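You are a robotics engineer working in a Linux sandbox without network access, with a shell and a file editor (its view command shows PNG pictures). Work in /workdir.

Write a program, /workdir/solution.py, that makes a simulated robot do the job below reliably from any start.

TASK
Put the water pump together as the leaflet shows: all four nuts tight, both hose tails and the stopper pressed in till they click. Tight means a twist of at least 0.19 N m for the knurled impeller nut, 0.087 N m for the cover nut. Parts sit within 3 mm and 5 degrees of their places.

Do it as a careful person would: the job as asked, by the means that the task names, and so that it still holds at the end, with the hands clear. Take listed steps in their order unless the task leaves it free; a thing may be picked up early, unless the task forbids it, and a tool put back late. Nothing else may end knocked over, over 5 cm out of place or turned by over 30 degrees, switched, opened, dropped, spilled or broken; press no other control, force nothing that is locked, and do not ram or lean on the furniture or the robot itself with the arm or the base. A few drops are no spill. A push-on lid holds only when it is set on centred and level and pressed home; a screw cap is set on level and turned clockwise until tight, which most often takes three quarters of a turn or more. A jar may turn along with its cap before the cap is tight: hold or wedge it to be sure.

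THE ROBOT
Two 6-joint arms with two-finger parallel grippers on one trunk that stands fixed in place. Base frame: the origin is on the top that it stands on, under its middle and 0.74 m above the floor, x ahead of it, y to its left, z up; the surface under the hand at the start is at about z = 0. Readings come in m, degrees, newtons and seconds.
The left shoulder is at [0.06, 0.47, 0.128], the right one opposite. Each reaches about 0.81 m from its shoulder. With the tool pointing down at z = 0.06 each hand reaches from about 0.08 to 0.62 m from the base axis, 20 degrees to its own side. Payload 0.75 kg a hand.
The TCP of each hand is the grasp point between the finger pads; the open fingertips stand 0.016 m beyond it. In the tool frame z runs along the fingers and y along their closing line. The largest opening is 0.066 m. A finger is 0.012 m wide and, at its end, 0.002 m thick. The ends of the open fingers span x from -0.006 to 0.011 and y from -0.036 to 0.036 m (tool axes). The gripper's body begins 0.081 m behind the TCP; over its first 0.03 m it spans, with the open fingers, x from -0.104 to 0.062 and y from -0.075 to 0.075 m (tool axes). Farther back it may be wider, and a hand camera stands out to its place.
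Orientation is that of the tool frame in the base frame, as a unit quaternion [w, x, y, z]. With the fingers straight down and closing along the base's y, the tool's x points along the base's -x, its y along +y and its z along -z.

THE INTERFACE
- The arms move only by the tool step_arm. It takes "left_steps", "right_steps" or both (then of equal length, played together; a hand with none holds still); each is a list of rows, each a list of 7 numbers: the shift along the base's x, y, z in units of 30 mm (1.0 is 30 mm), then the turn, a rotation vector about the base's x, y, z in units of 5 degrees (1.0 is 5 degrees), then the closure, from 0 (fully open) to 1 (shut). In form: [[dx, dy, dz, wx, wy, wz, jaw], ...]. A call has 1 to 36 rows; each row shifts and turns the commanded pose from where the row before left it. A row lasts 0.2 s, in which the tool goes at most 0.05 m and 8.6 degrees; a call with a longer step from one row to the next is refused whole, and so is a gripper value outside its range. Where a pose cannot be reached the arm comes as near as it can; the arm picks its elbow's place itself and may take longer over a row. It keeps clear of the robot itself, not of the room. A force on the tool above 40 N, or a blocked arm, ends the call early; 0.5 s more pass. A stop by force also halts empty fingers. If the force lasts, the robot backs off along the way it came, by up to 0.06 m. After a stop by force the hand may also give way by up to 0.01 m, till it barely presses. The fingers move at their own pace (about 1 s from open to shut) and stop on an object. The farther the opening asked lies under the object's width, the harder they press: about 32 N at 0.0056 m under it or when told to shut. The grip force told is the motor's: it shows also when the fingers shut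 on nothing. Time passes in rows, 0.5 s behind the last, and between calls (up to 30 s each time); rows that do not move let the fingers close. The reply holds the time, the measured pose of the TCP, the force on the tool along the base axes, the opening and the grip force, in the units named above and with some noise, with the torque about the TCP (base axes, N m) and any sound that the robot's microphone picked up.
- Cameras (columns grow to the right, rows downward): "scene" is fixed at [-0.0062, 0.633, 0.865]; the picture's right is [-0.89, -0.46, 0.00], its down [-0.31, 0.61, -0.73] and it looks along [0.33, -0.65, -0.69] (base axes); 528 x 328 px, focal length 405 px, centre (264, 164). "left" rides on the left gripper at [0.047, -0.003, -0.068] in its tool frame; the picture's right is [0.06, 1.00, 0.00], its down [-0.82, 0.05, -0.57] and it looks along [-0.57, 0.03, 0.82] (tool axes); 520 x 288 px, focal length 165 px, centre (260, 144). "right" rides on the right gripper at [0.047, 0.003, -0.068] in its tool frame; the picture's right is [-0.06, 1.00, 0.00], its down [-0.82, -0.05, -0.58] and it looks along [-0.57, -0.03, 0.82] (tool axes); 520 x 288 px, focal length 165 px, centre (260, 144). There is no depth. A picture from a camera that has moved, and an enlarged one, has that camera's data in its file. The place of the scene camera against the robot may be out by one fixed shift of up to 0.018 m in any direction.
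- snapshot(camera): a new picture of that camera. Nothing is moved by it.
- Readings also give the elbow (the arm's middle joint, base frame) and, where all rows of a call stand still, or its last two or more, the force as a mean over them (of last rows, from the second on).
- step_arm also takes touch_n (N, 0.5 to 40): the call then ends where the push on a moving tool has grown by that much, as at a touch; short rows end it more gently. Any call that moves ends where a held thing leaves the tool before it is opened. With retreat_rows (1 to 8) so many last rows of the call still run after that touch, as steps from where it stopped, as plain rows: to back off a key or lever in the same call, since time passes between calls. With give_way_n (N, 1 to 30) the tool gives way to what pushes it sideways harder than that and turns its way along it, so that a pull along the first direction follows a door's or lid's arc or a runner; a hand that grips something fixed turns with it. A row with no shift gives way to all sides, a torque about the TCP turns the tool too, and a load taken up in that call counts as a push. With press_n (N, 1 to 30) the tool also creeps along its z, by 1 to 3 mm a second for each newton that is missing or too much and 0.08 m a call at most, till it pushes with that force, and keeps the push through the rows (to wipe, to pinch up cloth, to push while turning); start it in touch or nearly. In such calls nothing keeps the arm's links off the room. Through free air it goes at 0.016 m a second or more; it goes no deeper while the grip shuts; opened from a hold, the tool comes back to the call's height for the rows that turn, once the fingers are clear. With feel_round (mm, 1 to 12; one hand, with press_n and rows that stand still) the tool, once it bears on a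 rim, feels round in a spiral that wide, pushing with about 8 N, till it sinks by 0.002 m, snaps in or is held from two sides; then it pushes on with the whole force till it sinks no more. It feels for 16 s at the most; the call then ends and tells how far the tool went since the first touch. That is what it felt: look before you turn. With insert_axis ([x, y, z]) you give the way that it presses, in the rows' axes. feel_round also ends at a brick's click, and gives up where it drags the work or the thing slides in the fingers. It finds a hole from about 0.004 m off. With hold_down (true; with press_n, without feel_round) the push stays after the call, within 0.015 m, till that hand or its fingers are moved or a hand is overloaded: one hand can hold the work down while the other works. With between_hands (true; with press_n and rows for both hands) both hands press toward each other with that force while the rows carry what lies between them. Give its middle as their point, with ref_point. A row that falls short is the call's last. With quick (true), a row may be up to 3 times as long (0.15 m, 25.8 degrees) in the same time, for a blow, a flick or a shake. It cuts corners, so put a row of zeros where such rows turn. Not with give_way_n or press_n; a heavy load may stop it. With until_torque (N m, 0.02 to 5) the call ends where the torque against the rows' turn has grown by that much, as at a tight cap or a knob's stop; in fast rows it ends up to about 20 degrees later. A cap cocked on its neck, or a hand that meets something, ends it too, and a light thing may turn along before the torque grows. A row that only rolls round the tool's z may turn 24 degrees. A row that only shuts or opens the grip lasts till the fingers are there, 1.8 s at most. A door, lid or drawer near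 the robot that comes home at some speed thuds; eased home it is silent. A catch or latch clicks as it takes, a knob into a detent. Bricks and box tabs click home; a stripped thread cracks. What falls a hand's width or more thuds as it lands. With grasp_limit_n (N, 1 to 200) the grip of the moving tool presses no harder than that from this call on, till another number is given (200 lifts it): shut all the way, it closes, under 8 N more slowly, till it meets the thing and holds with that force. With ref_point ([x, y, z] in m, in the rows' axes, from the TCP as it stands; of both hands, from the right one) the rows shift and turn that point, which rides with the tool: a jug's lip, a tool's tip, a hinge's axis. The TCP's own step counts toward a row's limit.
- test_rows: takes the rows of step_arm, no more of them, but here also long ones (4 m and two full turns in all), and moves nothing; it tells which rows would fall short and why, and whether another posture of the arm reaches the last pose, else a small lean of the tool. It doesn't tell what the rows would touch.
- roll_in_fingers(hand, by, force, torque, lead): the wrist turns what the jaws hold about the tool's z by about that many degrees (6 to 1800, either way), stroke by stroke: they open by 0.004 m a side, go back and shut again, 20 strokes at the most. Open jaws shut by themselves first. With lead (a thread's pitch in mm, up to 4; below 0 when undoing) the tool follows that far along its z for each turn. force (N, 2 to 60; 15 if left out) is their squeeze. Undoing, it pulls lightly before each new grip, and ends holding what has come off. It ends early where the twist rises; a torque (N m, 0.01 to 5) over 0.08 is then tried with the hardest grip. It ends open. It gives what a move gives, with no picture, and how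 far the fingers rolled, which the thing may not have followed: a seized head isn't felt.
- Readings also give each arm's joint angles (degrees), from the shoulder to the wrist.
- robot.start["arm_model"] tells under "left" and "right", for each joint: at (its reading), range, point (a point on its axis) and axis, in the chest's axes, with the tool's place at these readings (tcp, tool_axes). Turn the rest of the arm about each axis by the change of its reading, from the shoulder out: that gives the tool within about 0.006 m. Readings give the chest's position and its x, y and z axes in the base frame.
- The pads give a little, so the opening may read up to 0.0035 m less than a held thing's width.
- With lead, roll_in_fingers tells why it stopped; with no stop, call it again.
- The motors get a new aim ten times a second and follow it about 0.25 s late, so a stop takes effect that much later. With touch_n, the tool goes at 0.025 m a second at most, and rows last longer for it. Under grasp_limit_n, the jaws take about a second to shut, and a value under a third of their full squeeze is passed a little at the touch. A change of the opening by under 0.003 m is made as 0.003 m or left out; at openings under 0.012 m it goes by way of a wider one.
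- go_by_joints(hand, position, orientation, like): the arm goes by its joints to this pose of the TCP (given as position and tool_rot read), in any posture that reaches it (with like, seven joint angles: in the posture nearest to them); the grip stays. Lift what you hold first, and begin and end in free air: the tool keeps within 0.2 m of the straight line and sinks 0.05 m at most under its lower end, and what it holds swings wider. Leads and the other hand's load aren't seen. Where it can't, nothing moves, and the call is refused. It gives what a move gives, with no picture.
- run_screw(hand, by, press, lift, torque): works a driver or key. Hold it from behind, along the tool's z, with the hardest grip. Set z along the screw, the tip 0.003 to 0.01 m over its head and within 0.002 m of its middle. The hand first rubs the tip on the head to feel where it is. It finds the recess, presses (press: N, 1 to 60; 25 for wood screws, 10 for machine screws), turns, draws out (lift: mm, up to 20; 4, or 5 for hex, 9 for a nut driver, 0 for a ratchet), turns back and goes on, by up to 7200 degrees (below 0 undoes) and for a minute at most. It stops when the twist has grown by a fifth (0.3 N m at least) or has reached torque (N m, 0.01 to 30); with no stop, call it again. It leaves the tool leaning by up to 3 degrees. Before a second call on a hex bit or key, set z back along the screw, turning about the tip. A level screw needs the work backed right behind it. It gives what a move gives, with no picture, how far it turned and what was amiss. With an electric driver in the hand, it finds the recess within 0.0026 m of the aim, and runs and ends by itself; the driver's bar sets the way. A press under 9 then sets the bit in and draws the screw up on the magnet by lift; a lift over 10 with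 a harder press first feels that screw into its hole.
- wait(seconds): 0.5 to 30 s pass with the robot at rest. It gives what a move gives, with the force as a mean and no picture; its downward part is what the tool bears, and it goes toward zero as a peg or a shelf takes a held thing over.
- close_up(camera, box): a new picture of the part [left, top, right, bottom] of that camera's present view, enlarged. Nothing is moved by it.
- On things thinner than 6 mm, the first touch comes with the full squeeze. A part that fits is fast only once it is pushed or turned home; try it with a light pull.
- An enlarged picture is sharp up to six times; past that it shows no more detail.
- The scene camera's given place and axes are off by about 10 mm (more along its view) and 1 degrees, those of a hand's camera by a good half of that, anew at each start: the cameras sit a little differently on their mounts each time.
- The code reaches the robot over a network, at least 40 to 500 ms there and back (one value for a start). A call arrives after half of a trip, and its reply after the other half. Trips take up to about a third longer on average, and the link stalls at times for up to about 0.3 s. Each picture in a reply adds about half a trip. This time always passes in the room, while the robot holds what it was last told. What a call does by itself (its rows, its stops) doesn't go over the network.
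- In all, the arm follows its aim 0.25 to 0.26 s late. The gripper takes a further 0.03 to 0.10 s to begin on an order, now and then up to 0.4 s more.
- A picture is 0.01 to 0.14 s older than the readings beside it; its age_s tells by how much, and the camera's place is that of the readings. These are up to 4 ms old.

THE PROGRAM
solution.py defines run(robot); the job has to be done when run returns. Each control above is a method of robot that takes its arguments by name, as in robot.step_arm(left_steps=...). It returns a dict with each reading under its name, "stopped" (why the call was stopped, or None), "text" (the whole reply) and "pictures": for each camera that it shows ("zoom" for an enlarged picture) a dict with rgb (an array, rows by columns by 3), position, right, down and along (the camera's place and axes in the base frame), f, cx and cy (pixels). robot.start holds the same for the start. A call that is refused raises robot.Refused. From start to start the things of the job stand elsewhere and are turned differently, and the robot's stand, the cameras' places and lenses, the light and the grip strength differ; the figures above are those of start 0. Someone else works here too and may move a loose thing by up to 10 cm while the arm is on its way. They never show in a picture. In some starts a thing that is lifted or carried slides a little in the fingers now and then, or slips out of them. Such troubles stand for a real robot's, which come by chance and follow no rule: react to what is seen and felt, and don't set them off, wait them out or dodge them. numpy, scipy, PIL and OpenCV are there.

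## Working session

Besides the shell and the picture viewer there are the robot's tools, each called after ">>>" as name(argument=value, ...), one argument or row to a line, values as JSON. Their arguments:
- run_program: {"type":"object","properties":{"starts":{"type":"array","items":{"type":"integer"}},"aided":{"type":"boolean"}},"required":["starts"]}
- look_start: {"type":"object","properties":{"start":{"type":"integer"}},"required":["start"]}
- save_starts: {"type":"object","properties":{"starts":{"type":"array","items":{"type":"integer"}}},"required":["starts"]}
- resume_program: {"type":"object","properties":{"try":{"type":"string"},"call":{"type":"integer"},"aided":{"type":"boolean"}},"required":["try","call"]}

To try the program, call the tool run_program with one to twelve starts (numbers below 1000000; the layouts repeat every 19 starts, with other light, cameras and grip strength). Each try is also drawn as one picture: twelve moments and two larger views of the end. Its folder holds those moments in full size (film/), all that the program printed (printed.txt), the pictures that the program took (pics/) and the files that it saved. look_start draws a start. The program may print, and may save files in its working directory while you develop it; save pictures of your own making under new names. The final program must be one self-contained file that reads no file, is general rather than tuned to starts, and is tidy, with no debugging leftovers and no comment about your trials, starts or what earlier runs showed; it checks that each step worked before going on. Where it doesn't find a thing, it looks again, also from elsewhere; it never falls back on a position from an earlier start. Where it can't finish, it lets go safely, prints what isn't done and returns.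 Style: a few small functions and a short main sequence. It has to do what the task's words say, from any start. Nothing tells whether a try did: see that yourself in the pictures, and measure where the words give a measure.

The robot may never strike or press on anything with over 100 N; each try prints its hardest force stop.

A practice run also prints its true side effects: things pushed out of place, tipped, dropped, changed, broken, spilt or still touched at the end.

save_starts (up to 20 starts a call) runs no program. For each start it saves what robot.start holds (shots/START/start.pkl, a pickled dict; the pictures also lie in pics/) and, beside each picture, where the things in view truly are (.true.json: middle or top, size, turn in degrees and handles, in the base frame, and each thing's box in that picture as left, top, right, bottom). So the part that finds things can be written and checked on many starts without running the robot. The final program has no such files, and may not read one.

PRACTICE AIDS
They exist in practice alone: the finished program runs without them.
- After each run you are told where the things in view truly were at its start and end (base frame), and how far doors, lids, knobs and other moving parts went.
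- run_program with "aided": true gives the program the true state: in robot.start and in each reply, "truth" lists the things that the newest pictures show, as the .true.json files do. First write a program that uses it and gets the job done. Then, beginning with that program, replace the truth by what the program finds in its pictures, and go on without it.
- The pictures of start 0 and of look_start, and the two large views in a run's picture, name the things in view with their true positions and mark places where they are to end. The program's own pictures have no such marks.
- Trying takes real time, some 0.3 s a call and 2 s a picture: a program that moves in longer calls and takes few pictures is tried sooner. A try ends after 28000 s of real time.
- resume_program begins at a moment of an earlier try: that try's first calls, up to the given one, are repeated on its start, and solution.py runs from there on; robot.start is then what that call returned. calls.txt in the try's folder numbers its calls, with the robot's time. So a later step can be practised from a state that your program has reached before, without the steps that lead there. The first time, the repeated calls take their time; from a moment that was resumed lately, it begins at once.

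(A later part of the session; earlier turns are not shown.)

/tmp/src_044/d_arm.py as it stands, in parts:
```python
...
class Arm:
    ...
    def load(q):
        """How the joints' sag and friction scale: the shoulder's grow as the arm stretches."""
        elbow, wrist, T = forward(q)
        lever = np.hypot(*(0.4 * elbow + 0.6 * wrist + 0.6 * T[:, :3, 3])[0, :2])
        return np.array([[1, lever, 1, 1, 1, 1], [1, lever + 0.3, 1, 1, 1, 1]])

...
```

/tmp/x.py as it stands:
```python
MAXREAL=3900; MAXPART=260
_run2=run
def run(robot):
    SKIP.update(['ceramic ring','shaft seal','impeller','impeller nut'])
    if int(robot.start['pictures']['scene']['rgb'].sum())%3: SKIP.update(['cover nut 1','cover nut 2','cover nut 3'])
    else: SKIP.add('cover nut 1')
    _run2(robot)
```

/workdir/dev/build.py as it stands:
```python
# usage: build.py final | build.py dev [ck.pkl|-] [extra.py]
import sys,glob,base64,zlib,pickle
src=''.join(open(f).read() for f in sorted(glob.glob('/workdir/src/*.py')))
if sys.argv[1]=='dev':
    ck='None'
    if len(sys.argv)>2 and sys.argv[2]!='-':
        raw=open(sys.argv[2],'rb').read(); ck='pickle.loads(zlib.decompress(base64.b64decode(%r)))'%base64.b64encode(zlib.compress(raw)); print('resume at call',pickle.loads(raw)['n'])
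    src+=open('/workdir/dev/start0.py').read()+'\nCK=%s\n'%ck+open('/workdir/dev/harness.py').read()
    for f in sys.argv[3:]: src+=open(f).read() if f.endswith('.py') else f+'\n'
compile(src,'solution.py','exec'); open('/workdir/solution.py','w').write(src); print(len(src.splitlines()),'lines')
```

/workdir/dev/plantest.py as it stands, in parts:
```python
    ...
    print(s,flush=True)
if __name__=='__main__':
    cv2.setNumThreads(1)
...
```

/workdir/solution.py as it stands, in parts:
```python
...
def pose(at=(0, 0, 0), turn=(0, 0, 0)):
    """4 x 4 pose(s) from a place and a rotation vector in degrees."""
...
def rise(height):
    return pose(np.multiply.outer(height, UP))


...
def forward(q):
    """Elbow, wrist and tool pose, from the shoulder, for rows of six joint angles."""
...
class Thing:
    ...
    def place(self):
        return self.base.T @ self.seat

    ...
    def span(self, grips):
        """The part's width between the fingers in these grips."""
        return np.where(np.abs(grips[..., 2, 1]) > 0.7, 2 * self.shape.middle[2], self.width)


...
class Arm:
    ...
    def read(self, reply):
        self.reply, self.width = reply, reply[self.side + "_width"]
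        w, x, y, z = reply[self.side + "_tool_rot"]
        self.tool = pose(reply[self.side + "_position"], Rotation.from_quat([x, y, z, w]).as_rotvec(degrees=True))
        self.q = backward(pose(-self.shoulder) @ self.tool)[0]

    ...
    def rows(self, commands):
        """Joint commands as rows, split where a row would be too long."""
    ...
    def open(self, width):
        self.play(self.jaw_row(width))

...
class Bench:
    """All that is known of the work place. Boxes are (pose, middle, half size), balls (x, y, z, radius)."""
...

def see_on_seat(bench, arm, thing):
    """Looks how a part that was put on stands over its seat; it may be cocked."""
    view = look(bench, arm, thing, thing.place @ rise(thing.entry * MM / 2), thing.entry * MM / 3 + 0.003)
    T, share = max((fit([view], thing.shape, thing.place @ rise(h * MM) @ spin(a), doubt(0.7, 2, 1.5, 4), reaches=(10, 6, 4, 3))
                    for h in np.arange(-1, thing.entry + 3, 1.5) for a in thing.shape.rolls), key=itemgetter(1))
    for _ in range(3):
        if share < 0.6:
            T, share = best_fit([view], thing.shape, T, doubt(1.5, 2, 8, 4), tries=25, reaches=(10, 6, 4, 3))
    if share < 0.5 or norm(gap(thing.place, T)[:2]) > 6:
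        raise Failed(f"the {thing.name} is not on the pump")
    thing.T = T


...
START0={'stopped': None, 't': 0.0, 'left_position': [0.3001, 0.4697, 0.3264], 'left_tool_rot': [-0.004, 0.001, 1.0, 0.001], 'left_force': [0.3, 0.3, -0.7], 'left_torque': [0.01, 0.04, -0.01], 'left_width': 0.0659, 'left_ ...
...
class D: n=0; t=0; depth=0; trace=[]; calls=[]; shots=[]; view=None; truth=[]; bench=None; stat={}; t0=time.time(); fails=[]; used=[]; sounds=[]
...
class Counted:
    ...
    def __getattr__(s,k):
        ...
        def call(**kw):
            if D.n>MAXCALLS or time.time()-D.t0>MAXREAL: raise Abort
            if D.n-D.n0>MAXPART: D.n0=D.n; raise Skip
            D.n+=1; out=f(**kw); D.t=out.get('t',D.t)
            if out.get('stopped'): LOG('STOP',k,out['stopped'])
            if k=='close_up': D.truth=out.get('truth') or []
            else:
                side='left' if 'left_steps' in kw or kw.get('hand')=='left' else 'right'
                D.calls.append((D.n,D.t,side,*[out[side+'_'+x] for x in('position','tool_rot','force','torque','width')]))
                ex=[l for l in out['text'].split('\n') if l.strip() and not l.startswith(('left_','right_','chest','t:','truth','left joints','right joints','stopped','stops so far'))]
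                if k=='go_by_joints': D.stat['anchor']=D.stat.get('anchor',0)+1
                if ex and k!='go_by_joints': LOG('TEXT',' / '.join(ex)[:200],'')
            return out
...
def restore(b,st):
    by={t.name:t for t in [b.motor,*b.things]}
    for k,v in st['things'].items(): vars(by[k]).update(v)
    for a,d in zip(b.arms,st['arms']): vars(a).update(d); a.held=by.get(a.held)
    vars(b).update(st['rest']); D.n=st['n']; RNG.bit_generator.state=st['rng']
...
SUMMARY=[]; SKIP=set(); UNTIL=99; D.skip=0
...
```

```bash
cd /workdir && python3 dev/build.py dev - /tmp/x.py && cat > /tmp/smoke.py <<'E'
# offline smoke test: a fake robot that follows its commands; perception is stubbed
import runpy,os,sys
os.chdir('/tmp'); G={'__name__':'sol'}; exec(open('/workdir/solution.py').read(),G); globals().update(G)
st=pickle.load(open('/workdir/runs/044_start%s/ck_0.pkl'%sys.argv[1],'rb'))
class Fake:
    start=START0
    class Refused(Exception): pass
    def __init__(s): s.r={k:v for k,v in START0.items() if k!='pictures'}; s.r.update(text='',stopped=None); s.T={}
    def step_arm(s,**kw):
        side='left' if 'left_steps' in kw else 'right'; a=B.arms[side=='right']; rows=np.array(kw[side+'_steps']); assert len(rows)<=36
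        T=pose(a.shoulder)@forward(a.aim)[2][0]; x,y,z,w=Rotation.from_matrix(T[:3,:3]).as_quat()
        s.r[side+'_position']=T[:3,3]; s.r[side+'_tool_rot']=[w,x,y,z]; s.r[side+'_torque']=[0,0,.5]
        s.r[side+'_width']=(1-rows[-1,6])*.066 if rows[-1,6]<1 else float(CUR[0].span(inv(a.hand)@CUR[0].T if 0 else inv(CUR[0].T)@a.hand))-.001
        s.r[side+'_force']=[0,0,35 if sys._getframe(1) and any(f.name=='press' for f in traceback.extract_stack()) else 0]
        return dict(s.r)
    def go_by_joints(s,**kw): return dict(s.r)
B=Bench(Counted(Fake(),START0)); restore(B,st); CUR=[None]; D.n0=D.n
G['sight']=lambda b,a,th,*x:(th.T,.9)
def sos(b,a,th): th.T=th.place@rise(.0005)
G['see_on_seat']=sos
for th in B.things:
    CUR[0]=th
    if th.T is not None: G['install'](B,th,(Failed,))
print(SUMMARY); print('\n'.join(l for l in D.trace if '!!' in l or '_plan' in l))
E
OMP_NUM_THREADS=1 python3 /tmp/smoke.py 41
```

```text
1763 lines
['0:p1', '1:p1P1', '2:p1', '3:p1s1', '4:p1', '5:k2p1', '6:s1!1', '7:p1s1', '8:s1!1', '9:k2p1P1', '10:p1P1', '11:P1!1', '12:p1']
 231   press_plan shaft seal left lean 0
 278   stroke_plan impeller nut left lean 0 stroke 64
 361   !! check_hold Failed('the cover nut 1 is not in the fingers')
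 369   stroke_plan cover nut 1 left lean 15 stroke 48
 406   stroke_plan cover nut 2 left lean 15 stroke 48
 433   !! check_hold Failed('the cover nut 3 is not in the fingers')
 442   stroke_plan cover nut 3 right lean 15 stroke 48
 495   press_plan stopper left lean 8
 524   press_plan black hose tail left lean 0
 542   !! check_hold Failed('the orange hose tail is not in the fingers')
 550   press_plan orange hose tail left lean 8
```

>>> run_program(
  starts=[57,58,59,60,61,62,64,66,70,73],
  aided=true,
)

```text
start 57: the program ran to its end; ended at 519 s after 261 calls; force stops 0; side effects: none; picture: runs/046_start57/film.png
truly, at the start (base frame, m): ceramic seal ring middle [0.312, 0.094, 0.016], turned -84.0 degrees; sprung shaft seal middle [0.438, 0.002, 0.019], turned -85.0 degrees; brass impeller middle [0.202, 0.141, 0.019], turned 12.0 degrees; pump gasket middle [0.4, 0.095, 0.026], turned -90.0 degrees; pump cover middle [0.364, -0.424, 0.046], turned -46.0 degrees; inlet strainer middle [0.369, -0.277, 0.028], turned 25.0 degrees; knurled impeller nut middle [0.48, -0.179, 0.018], turned 180.0 degrees; cover nut middle [0.282, 0.016, 0.017], turned -177.0 degrees; cover nut middle [0.422, -0.238, 0.017], turned -177.0 degrees; black hose tail middle [0.17, -0.347, 0.014], turned 62.0 degrees; orange hose tail middle [0.491, -0.069, 0.026], turned 33.0 degrees; priming stopper middle [0.203, -0.145, 0.019], turned 133.0 degrees; pump motor middle [0.33, -0.15, 0.098], turned -90.0 degrees; pump work board middle [0.475, -0.15, 0.006], turned -90.0 degrees; nut driver middle [0.5, -0.35, 0.027], turned -90.0 degrees
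truly, at the end (base frame, m): ceramic seal ring middle [0.312, 0.094, 0.016], turned -84.0 degrees; sprung shaft seal middle [0.438, 0.002, 0.019], turned -85.0 degrees; brass impeller middle [0.202, 0.141, 0.019], turned 12.0 degrees; pump gasket middle [0.4, 0.095, 0.026], turned -90.0 degrees; pump cover middle [0.364, -0.424, 0.046], turned -46.0 degrees; knurled impeller nut middle [0.48, -0.179, 0.018], turned 180.0 degrees; cover nut middle [0.282, 0.016, 0.017], turned -177.0 degrees; black hose tail middle [0.17, -0.347, 0.014], turned 62.0 degrees; orange hose tail middle [0.491, -0.069, 0.026], turned 33.0 degrees; priming stopper middle [0.203, -0.145, 0.019], turned 133.0 degrees; nut driver middle [0.5, -0.35, 0.027], turned -90.0 degrees; pump work board middle [0.475, -0.15, 0.006], turned -90.0 degrees; pump motor middle [0.33, -0.15, 0.098], turned -90.0 degrees
ABORT real 755

start 58: the program ran to its end; ended at 502 s after 261 calls; force stops 0; side effects: none; picture: runs/046_start58/film.png
truly, at the start (base frame, m): ceramic seal ring middle [0.205, 0.304, 0.016], turned 176.0 degrees; sprung shaft seal middle [0.224, 0.128, 0.019], turned 120.0 degrees; brass impeller middle [0.251, 0.384, 0.019], turned -95.0 degrees; pump gasket middle [0.4, 0.295, 0.026], turned -90.0 degrees; pump cover middle [0.316, -0.238, 0.046], turned 69.0 degrees; inlet strainer middle [0.341, 0.15, 0.028], turned 99.0 degrees; knurled impeller nut middle [0.493, 0.328, 0.018], turned 173.0 degrees; cover nut middle [0.273, -0.046, 0.017], turned -177.0 degrees; cover nut middle [0.202, -0.131, 0.017], turned 65.0 degrees; cover nut middle [0.212, -0.267, 0.017], turned -177.0 degrees; black hose tail middle [0.182, 0.072, 0.013], turned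 170.0 degrees; orange hose tail middle [0.429, -0.25, 0.026], turned -68.0 degrees; priming stopper middle [0.211, -0.313, 0.007], turned -107.0 degrees; pump motor middle [0.33, 0.05, 0.098], turned -90.0 degrees; gasket rest middle [0.4, 0.295, 0.018], turned -90.0 degrees; pump work board middle [0.475, 0.05, 0.006], turned -90.0 degrees
truly, at the end (base frame, m): ceramic seal ring middle [0.205, 0.304, 0.016], turned 176.0 degrees; sprung shaft seal middle [0.224, 0.128, 0.019], turned 120.0 degrees; brass impeller middle [0.251, 0.384, 0.019], turned -95.0 degrees; pump gasket middle [0.4, 0.295, 0.026], turned -90.0 degrees; pump cover middle [0.316, -0.238, 0.046], turned 69.0 degrees; inlet strainer middle [0.429, 0.174, 0.028], turned 103.0 degrees; knurled impeller nut middle [0.493, 0.328, 0.018], turned 173.0 degrees; cover nut middle [0.273, -0.046, 0.017], turned -177.0 degrees; cover nut middle [0.202, -0.131, 0.017], turned 65.0 degrees; cover nut middle [0.212, -0.267, 0.017], turned -177.0 degrees; black hose tail middle [0.182, 0.072, 0.013], turned 170.0 degrees; orange hose tail middle [0.429, -0.25, 0.026], turned -68.0 degrees; priming stopper middle [0.211, -0.313, 0.007], turned -107.0 degrees; gasket rest middle [0.4, 0.295, 0.018], turned -90.0 degrees
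ABORT real 738

start 59: the program ran to its end; ended at 1071 s after 482 calls; force stops 0; side effects: none; picture: runs/046_start59/film.png
truly, at the start (base frame, m): ceramic seal ring middle [0.449, -0.165, 0.016], turned -137.0 degrees; sprung shaft seal middle [0.257, -0.262, 0.019], turned 166.0 degrees; brass impeller middle [0.281, 0.151, 0.019], turned -9.0 degrees; pump gasket middle [0.4, 0.095, 0.026], turned -90.0 degrees; pump cover middle [0.347, -0.517, 0.044], turned 116.0 degrees; inlet strainer middle [0.176, 0.0, 0.012], turned -90.0 degrees; knurled impeller nut middle [0.31, -0.323, 0.018], turned 33.0 degrees; cover nut middle [0.188, -0.384, 0.005], turned -84.0 degrees; cover nut middle [0.32, -0.272, 0.017], turned -175.0 degrees; cover nut middle [0.214, -0.076, 0.017], turned -176.0 degrees; black hose tail middle [0.189, -0.343, 0.017], turned -150.0 degrees; orange hose tail middle [0.36, -0.314, 0.026], turned -94.0 degrees; priming stopper middle [0.185, -0.132, 0.007], turned -155.0 degrees; pump motor middle [0.33, -0.15, 0.098], turned -90.0 degrees; pump work board middle [0.475, -0.15, 0.006], turned -90.0 degrees; nut driver middle [0.5, -0.35, 0.027], turned -90.0 degrees
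truly, at the end (base frame, m): ceramic seal ring middle [0.449, -0.165, 0.016], turned -137.0 degrees; sprung shaft seal middle [0.257, -0.262, 0.019], turned 166.0 degrees; brass impeller middle [0.281, 0.151, 0.019], turned -9.0 degrees; pump gasket middle [0.331, -0.15, 0.139], turned -90.0 degrees; pump cover middle [0.33, -0.149, 0.174], turned -90.0 degrees; inlet strainer middle [0.33, -0.131, 0.234], turned 109.0 degrees; knurled impeller nut middle [0.31, -0.323, 0.018], turned 33.0 degrees; black hose tail middle [0.33, -0.131, 0.217], turned -163.0 degrees; orange hose tail middle [0.33, -0.166, 0.217], turned -108.0 degrees; priming stopper middle [0.354, -0.149, 0.207], turned 6.0 degrees; nut driver middle [0.5, -0.35, 0.027], turned -90.0 degrees; pump motor middle [0.33, -0.15, 0.098], turned -90.0 degrees
4:p1 5:p1 9:p1P1 10:p1P1 11:p1P1 12:k2p1 real 1842

start 60: the program ran to its end; ended at 1402 s after 559 calls; force stops 0; side effects: none; picture: runs/046_start60/film.png
truly, at the start (base frame, m): ceramic seal ring middle [0.21, -0.011, 0.016], turned -32.0 degrees; sprung shaft seal middle [0.209, 0.226, 0.019], turned -43.0 degrees; brass impeller middle [0.286, 0.368, 0.019], turned -26.0 degrees; pump gasket middle [0.4, 0.295, 0.026], turned -90.0 degrees; pump cover middle [0.37, -0.271, 0.046], turned 177.0 degrees; inlet strainer middle [0.336, 0.193, 0.028], turned -46.0 degrees; knurled impeller nut middle [0.187, 0.062, 0.006], turned -95.0 degrees; cover nut middle [0.22, -0.132, 0.017], turned -176.0 degrees; cover nut middle [0.227, 0.081, 0.017], turned -176.0 degrees; cover nut middle [0.384, -0.058, 0.017], turned -175.0 degrees; black hose tail middle [0.208, 0.142, 0.026], turned 81.0 degrees; orange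 hose tail middle [0.474, 0.113, 0.026], turned 67.0 degrees; priming stopper middle [0.19, -0.3, 0.007], turned -60.0 degrees; pump motor middle [0.33, 0.05, 0.098], turned -90.0 degrees; gasket rest middle [0.4, 0.295, 0.018], turned -90.0 degrees; nut driver middle [0.5, -0.15, 0.027], turned -90.0 degrees
truly, at the end (base frame, m): ceramic seal ring middle [0.21, -0.011, 0.016], turned -32.0 degrees; sprung shaft seal middle [0.209, 0.226, 0.019], turned -43.0 degrees; brass impeller middle [0.286, 0.368, 0.019], turned -26.0 degrees; pump gasket middle [0.33, 0.051, 0.139], turned 149.0 degrees; pump cover middle [0.33, 0.048, 0.174], turned -90.0 degrees; inlet strainer middle [0.33, 0.066, 0.234], turned 43.0 degrees; knurled impeller nut middle [0.187, 0.062, 0.006], turned -95.0 degrees; cover nut middle [0.22, -0.132, 0.017], turned 176.0 degrees; cover nut middle [0.227, 0.081, 0.017], turned 176.0 degrees; black hose tail middle [0.33, 0.066, 0.217], turned 58.0 degrees; orange hose tail middle [0.331, 0.031, 0.217], turned -173.0 degrees; priming stopper middle [0.354, 0.048, 0.207], turned -147.0 degrees; gasket rest middle [0.4, 0.295, 0.018], turned -90.0 degrees
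4:p1 5:k2p1 9:k2p2P1 10:p1P1 11:p1P1 12:p1 real 2442

start 61: the program ran to its end; ended at 1920 s after 846 calls; force stops 0; side effects: none; picture: runs/046_start61/film.png
truly, at the start (base frame, m): ceramic seal ring middle [0.187, 0.091, 0.01], turned -71.0 degrees; sprung shaft seal middle [0.475, 0.133, 0.019], turned 104.0 degrees; brass impeller middle [0.193, 0.277, 0.016], turned 17.0 degrees; pump gasket middle [0.4, 0.245, 0.026], turned -90.0 degrees; pump cover middle [0.367, -0.337, 0.046], turned -117.0 degrees; inlet strainer middle [0.247, 0.118, 0.028], turned -87.0 degrees; knurled impeller nut middle [0.298, 0.315, 0.018], turned -40.0 degrees; cover nut middle [0.477, -0.01, 0.017], turned -175.0 degrees; cover nut middle [0.338, -0.185, 0.017], turned -174.0 degrees; cover nut middle [0.412, -0.2, 0.017], turned -174.0 degrees; black hose tail middle [0.202, -0.341, 0.025], turned 148.0 degrees; orange hose tail middle [0.227, 0.028, 0.026], turned -175.0 degrees; priming stopper middle [0.204, -0.075, 0.019], turned -119.0 degrees; gasket rest middle [0.4, 0.245, 0.018], turned -90.0 degrees; pump motor middle [0.33, 0.0, 0.098], turned -90.0 degrees; pump leaflet middle [0.644, 0.13, 0.145], turned -90.0 degrees
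truly, at the end (base frame, m): ceramic seal ring middle [0.187, 0.091, 0.01], turned -71.0 degrees; sprung shaft seal middle [0.475, 0.133, 0.019], turned 104.0 degrees; brass impeller middle [0.193, 0.277, 0.016], turned 17.0 degrees; pump gasket middle [0.33, -0.001, 0.138], turned -90.0 degrees; pump cover middle [0.329, 0.0, 0.174], turned -90.0 degrees; inlet strainer middle [0.247, 0.118, 0.028], turned -87.0 degrees; knurled impeller nut middle [0.298, 0.315, 0.018], turned -40.0 degrees; cover nut middle [0.306, 0.042, 0.157], turned 100.0 degrees; cover nut middle [0.306, -0.043, 0.157], turned -93.0 degrees; black hose tail middle [0.202, -0.341, 0.026], turned 148.0 degrees; orange hose tail middle [0.227, 0.027, 0.026], turned -175.0 degrees; priming stopper middle [0.354, 0.0, 0.207], turned 180.0 degrees; nut driver middle [0.5, -0.2, 0.027], turned -90.0 degrees; pump motor middle [0.331, 0.0, 0.098], turned -90.0 degrees; gasket rest middle [0.4, 0.245, 0.018], turned -90.0 degrees; pump work board middle [0.475, 0.0, 0.006], turned -90.0 degrees
4:p1 5:p1 7:k2p1s1!1 8:p1s1 SKIP 9:k2p6P4!1 10: ABORT real 3903

start 62: the program ran to its end; ended at 1348 s after 588 calls; force stops 0; side effects: none; picture: runs/046_start62/film.png
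truly, at the start (base frame, m): ceramic seal ring middle [0.33, 0.161, 0.016], turned 91.0 degrees; sprung shaft seal middle [0.211, 0.036, 0.019], turned -85.0 degrees; brass impeller middle [0.196, 0.386, 0.018], turned 71.0 degrees; pump gasket middle [0.4, 0.295, 0.026], turned -90.0 degrees; pump cover middle [0.36, -0.312, 0.044], turned 91.0 degrees; inlet strainer middle [0.445, 0.104, 0.028], turned 164.0 degrees; knurled impeller nut middle [0.2, 0.097, 0.018], turned -13.0 degrees; cover nut middle [0.327, -0.06, 0.017], turned -176.0 degrees; cover nut middle [0.376, -0.189, 0.017], turned -176.0 degrees; cover nut middle [0.43, -0.06, 0.017], turned -176.0 degrees; black hose tail middle [0.49, 0.168, 0.026], turned 157.0 degrees; orange hose tail middle [0.448, 0.058, 0.026], turned 104.0 degrees; priming stopper middle [0.239, -0.275, 0.019], turned -132.0 degrees; pump motor middle [0.33, 0.05, 0.098], turned -90.0 degrees; gasket rest middle [0.4, 0.295, 0.018], turned -90.0 degrees; pump work board middle [0.475, 0.05, 0.006], turned -90.0 degrees
truly, at the end (base frame, m): ceramic seal ring middle [0.33, 0.161, 0.016], turned 92.0 degrees; sprung shaft seal middle [0.211, 0.036, 0.019], turned -85.0 degrees; brass impeller middle [0.196, 0.386, 0.018], turned 71.0 degrees; pump gasket middle [0.331, 0.049, 0.139], turned -91.0 degrees; pump cover middle [0.331, 0.049, 0.174], turned -90.0 degrees; inlet strainer middle [0.331, 0.067, 0.234], turned 176.0 degrees; knurled impeller nut middle [0.2, 0.097, 0.018], turned -13.0 degrees; cover nut middle [0.327, -0.06, 0.017], turned 176.0 degrees; cover nut middle [0.376, -0.189, 0.017], turned 177.0 degrees; cover nut middle [0.43, -0.06, 0.017], turned 176.0 degrees; black hose tail middle [0.331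, 0.066, 0.217], turned 150.0 degrees; orange hose tail middle [0.331, 0.031, 0.217], turned 175.0 degrees; priming stopper middle [0.355, 0.049, 0.207], turned -146.0 degrees; gasket rest middle [0.4, 0.295, 0.018], turned -90.0 degrees
4:p1 5:k3p1!1 9:p1P1 10:p2P1 11:k2p1P1 12:p1 real 2332

start 64: the program ran to its end; ended at 2218 s after 923 calls; force stops 0; side effects: none; picture: runs/046_start64/film.png
truly, at the start (base frame, m): ceramic seal ring middle [0.364, 0.15, 0.016], turned 82.0 degrees; sprung shaft seal middle [0.115, 0.067, 0.019], turned 43.0 degrees; brass impeller middle [0.131, 0.325, 0.019], turned -9.0 degrees; pump gasket middle [0.3, 0.245, 0.026], turned -90.0 degrees; pump cover middle [0.3, -0.255, 0.046], turned -90.0 degrees; inlet strainer middle [0.075, 0.199, 0.012], turned -85.0 degrees; knurled impeller nut middle [0.399, -0.041, 0.018], turned -93.0 degrees; cover nut middle [0.192, -0.304, 0.017], turned -176.0 degrees; cover nut middle [0.089, -0.102, 0.005], turned 158.0 degrees; cover nut middle [0.113, -0.257, 0.017], turned -177.0 degrees; black hose tail middle [0.163, -0.113, 0.026], turned -32.0 degrees; orange hose tail middle [0.25, -0.35, 0.025], turned 162.0 degrees; priming stopper middle [0.222, -0.179, 0.019], turned 92.0 degrees; pump motor middle [0.23, 0.0, 0.098], turned -90.0 degrees; nut driver middle [0.4, -0.2, 0.027], turned -90.0 degrees; gasket rest middle [0.3, 0.245, 0.018], turned -90.0 degrees
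truly, at the end (base frame, m): ceramic seal ring middle [0.364, 0.15, 0.016], turned 82.0 degrees; sprung shaft seal middle [0.115, 0.067, 0.019], turned 43.0 degrees; brass impeller middle [0.131, 0.325, 0.019], turned -9.0 degrees; pump gasket middle [0.229, 0.001, 0.138], turned 149.0 degrees; pump cover middle [0.229, 0.0, 0.174], turned -91.0 degrees; inlet strainer middle [0.075, 0.199, 0.012], turned -85.0 degrees; knurled impeller nut middle [0.399, -0.041, 0.018], turned -93.0 degrees; cover nut middle [-0.079, -0.071, 0.005], turned -138.0 degrees; cover nut middle [0.206, -0.042, 0.157], turned -176.0 degrees; black hose tail middle [0.23, 0.018, 0.217], turned -106.0 degrees; orange hose tail middle [0.229, -0.017, 0.217], turned -46.0 degrees; priming stopper middle [0.253, 0.0, 0.207], turned -66.0 degrees; gasket rest middle [0.3, 0.245, 0.018], turned -90.0 degrees; nut driver middle [0.4, -0.2, 0.027], turned -90.0 degrees
4:p1 5:p1 SKIP 7:k2!3 8:k3p3s1!1 9:p1P1 10:k2p1P1 11:p1P1 12: ABORT real 3905

start 66: the program ran to its end; ended at 566 s after 261 calls; force stops 0; side effects: none; picture: runs/046_start66/film.png
truly, at the start (base frame, m): ceramic seal ring middle [0.208, 0.035, 0.016], turned 29.0 degrees; sprung shaft seal middle [0.187, 0.12, 0.012], turned 56.0 degrees; brass impeller middle [0.22, 0.419, 0.019], turned 29.0 degrees; pump gasket middle [0.4, 0.395, 0.026], turned -90.0 degrees; pump cover middle [0.294, -0.219, 0.043], turned 93.0 degrees; inlet strainer middle [0.461, 0.146, 0.028], turned -2.0 degrees; knurled impeller nut middle [0.207, 0.181, 0.018], turned 30.0 degrees; cover nut middle [0.319, 0.24, 0.017], turned -175.0 degrees; cover nut middle [0.421, 0.156, 0.017], turned -176.0 degrees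; black hose tail middle [0.389, -0.091, 0.026], turned -149.0 degrees; orange hose tail middle [0.217, -0.114, 0.026], turned 144.0 degrees; gasket rest middle [0.4, 0.395, 0.018], turned -90.0 degrees; pump motor middle [0.33, 0.15, 0.098], turned -90.0 degrees; pump leaflet middle [0.644, 0.28, 0.145], turned -90.0 degrees
truly, at the end (base frame, m): ceramic seal ring middle [0.208, 0.035, 0.016], turned 29.0 degrees; sprung shaft seal middle [0.187, 0.12, 0.012], turned 56.0 degrees; brass impeller middle [0.22, 0.419, 0.019], turned 29.0 degrees; pump gasket middle [0.4, 0.395, 0.026], turned -90.0 degrees; pump cover middle [0.294, -0.219, 0.043], turned 93.0 degrees; inlet strainer middle [0.461, 0.146, 0.028], turned -2.0 degrees; knurled impeller nut middle [0.207, 0.181, 0.018], turned 30.0 degrees; cover nut middle [0.319, 0.24, 0.017], turned -175.0 degrees; cover nut middle [0.283, 0.059, 0.017], turned -176.0 degrees; cover nut middle [0.421, 0.156, 0.017], turned -176.0 degrees; black hose tail middle [0.286, -0.094, 0.026], turned 123.0 degrees; orange hose tail middle [0.217, -0.114, 0.026], turned 144.0 degrees; nut driver middle [0.5, -0.05, 0.027], turned -90.0 degrees; pump work board middle [0.475, 0.15, 0.006], turned -90.0 degrees; pump motor middle [0.33, 0.15, 0.098], turned -90.0 degrees; gasket rest middle [0.4, 0.395, 0.018], turned -90.0 degrees
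ABORT real 845

start 70: the program ran to its end; ended at 1226 s after 505 calls; force stops 0; side effects: none; picture: runs/046_start70/film.png
truly, at the start (base frame, m): ceramic seal ring middle [0.217, -0.14, 0.016], turned -28.0 degrees; sprung shaft seal middle [0.39, 0.174, 0.019], turned -117.0 degrees; brass impeller middle [0.165, 0.32, 0.019], turned -18.0 degrees; pump gasket middle [0.35, 0.295, 0.026], turned -90.0 degrees; pump cover middle [0.35, -0.205, 0.046], turned -90.0 degrees; inlet strainer middle [0.137, 0.199, 0.016], turned -129.0 degrees; knurled impeller nut middle [0.44, 0.114, 0.018], turned 158.0 degrees; cover nut middle [0.296, -0.109, 0.017], turned -177.0 degrees; black hose tail middle [0.383, -0.055, 0.026], turned -69.0 degrees; orange hose tail middle [0.159, -0.274, 0.026], turned 49.0 degrees; pump motor middle [0.28, 0.05, 0.098], turned -90.0 degrees; nut driver middle [0.45, -0.15, 0.027], turned -90.0 degrees; pump work board middle [0.425, 0.05, 0.006], turned -90.0 degrees; gasket rest middle [0.35, 0.295, 0.018], turned -90.0 degrees; pump leaflet middle [0.594, 0.18, 0.145], turned -90.0 degrees
truly, at the end (base frame, m): ceramic seal ring middle [0.217, -0.14, 0.016], turned -28.0 degrees; sprung shaft seal middle [0.39, 0.174, 0.019], turned -117.0 degrees; brass impeller middle [0.165, 0.32, 0.019], turned -18.0 degrees; pump gasket middle [0.279, 0.049, 0.139], turned 151.0 degrees; pump cover middle [0.245, 0.153, 0.054], turned 98.0 degrees; inlet strainer middle [0.137, 0.199, 0.016], turned -129.0 degrees; knurled impeller nut middle [0.44, 0.114, 0.018], turned 158.0 degrees; cover nut middle [0.296, -0.109, 0.017], turned -177.0 degrees; black hose tail middle [0.383, -0.055, 0.026],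 turned -69.0 degrees; orange hose tail middle [0.159, -0.274, 0.026], turned 49.0 degrees; gasket rest middle [0.35, 0.295, 0.018], turned -90.0 degrees
4:p1 SKIP 5:!1 ABORT real 1836

start 73: the program ran to its end; ended at 2035 s after 907 calls; force stops 0; side effects: none; picture: runs/046_start73/film.png
truly, at the start (base frame, m): ceramic seal ring middle [0.476, 0.221, 0.016], turned 48.0 degrees; sprung shaft seal middle [0.208, -0.013, 0.019], turned -90.0 degrees; brass impeller middle [0.263, 0.405, 0.017], turned 26.0 degrees; pump gasket middle [0.4, 0.295, 0.026], turned -90.0 degrees; pump cover middle [0.189, -0.25, 0.045], turned -3.0 degrees; inlet strainer middle [0.332, 0.432, 0.012], turned -174.0 degrees; knurled impeller nut middle [0.47, 0.067, 0.018], turned 40.0 degrees; cover nut middle [0.237, 0.187, 0.017], turned -177.0 degrees; cover nut middle [0.318, -0.236, 0.017], turned -176.0 degrees; black hose tail middle [0.431, 0.148, 0.026], turned -102.0 degrees; orange hose tail middle [0.453, -0.117, 0.026], turned -107.0 degrees; priming stopper middle [0.442, -0.071, 0.019], turned 60.0 degrees; pump motor middle [0.33, 0.05, 0.098], turned -90.0 degrees; gasket rest middle [0.4, 0.295, 0.018], turned -90.0 degrees; pump work board middle [0.475, 0.05, 0.006], turned -90.0 degrees; pump leaflet middle [0.644, 0.18, 0.145], turned -90.0 degrees
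truly, at the end (base frame, m): ceramic seal ring middle [0.476, 0.221, 0.016], turned 48.0 degrees; sprung shaft seal middle [0.208, -0.013, 0.019], turned -90.0 degrees; brass impeller middle [0.263, 0.405, 0.017], turned 26.0 degrees; pump gasket middle [0.33, 0.051, 0.138], turned 150.0 degrees; pump cover middle [0.33, 0.05, 0.174], turned -90.0 degrees; inlet strainer middle [0.33, 0.069, 0.234], turned 144.0 degrees; knurled impeller nut middle [0.47, 0.067, 0.018], turned 40.0 degrees; cover nut middle [0.237, 0.187, 0.017], turned 176.0 degrees; cover nut middle [0.306, 0.092, 0.157], turned -178.0 degrees; black hose tail middle [0.33, 0.068, 0.217], turned -119.0 degrees; orange hose tail middle [0.33, 0.033, 0.217], turned -136.0 degrees; priming stopper middle [0.354, 0.05, 0.207], turned -99.0 degrees; gasket rest middle [0.4, 0.295, 0.018], turned -90.0 degrees
4:p1 5:k2p2 7:p1s1 8:k2p1s1 9:k2p1P1 10:k2p1P1 11:p1P2 12:p1 real 3899
```

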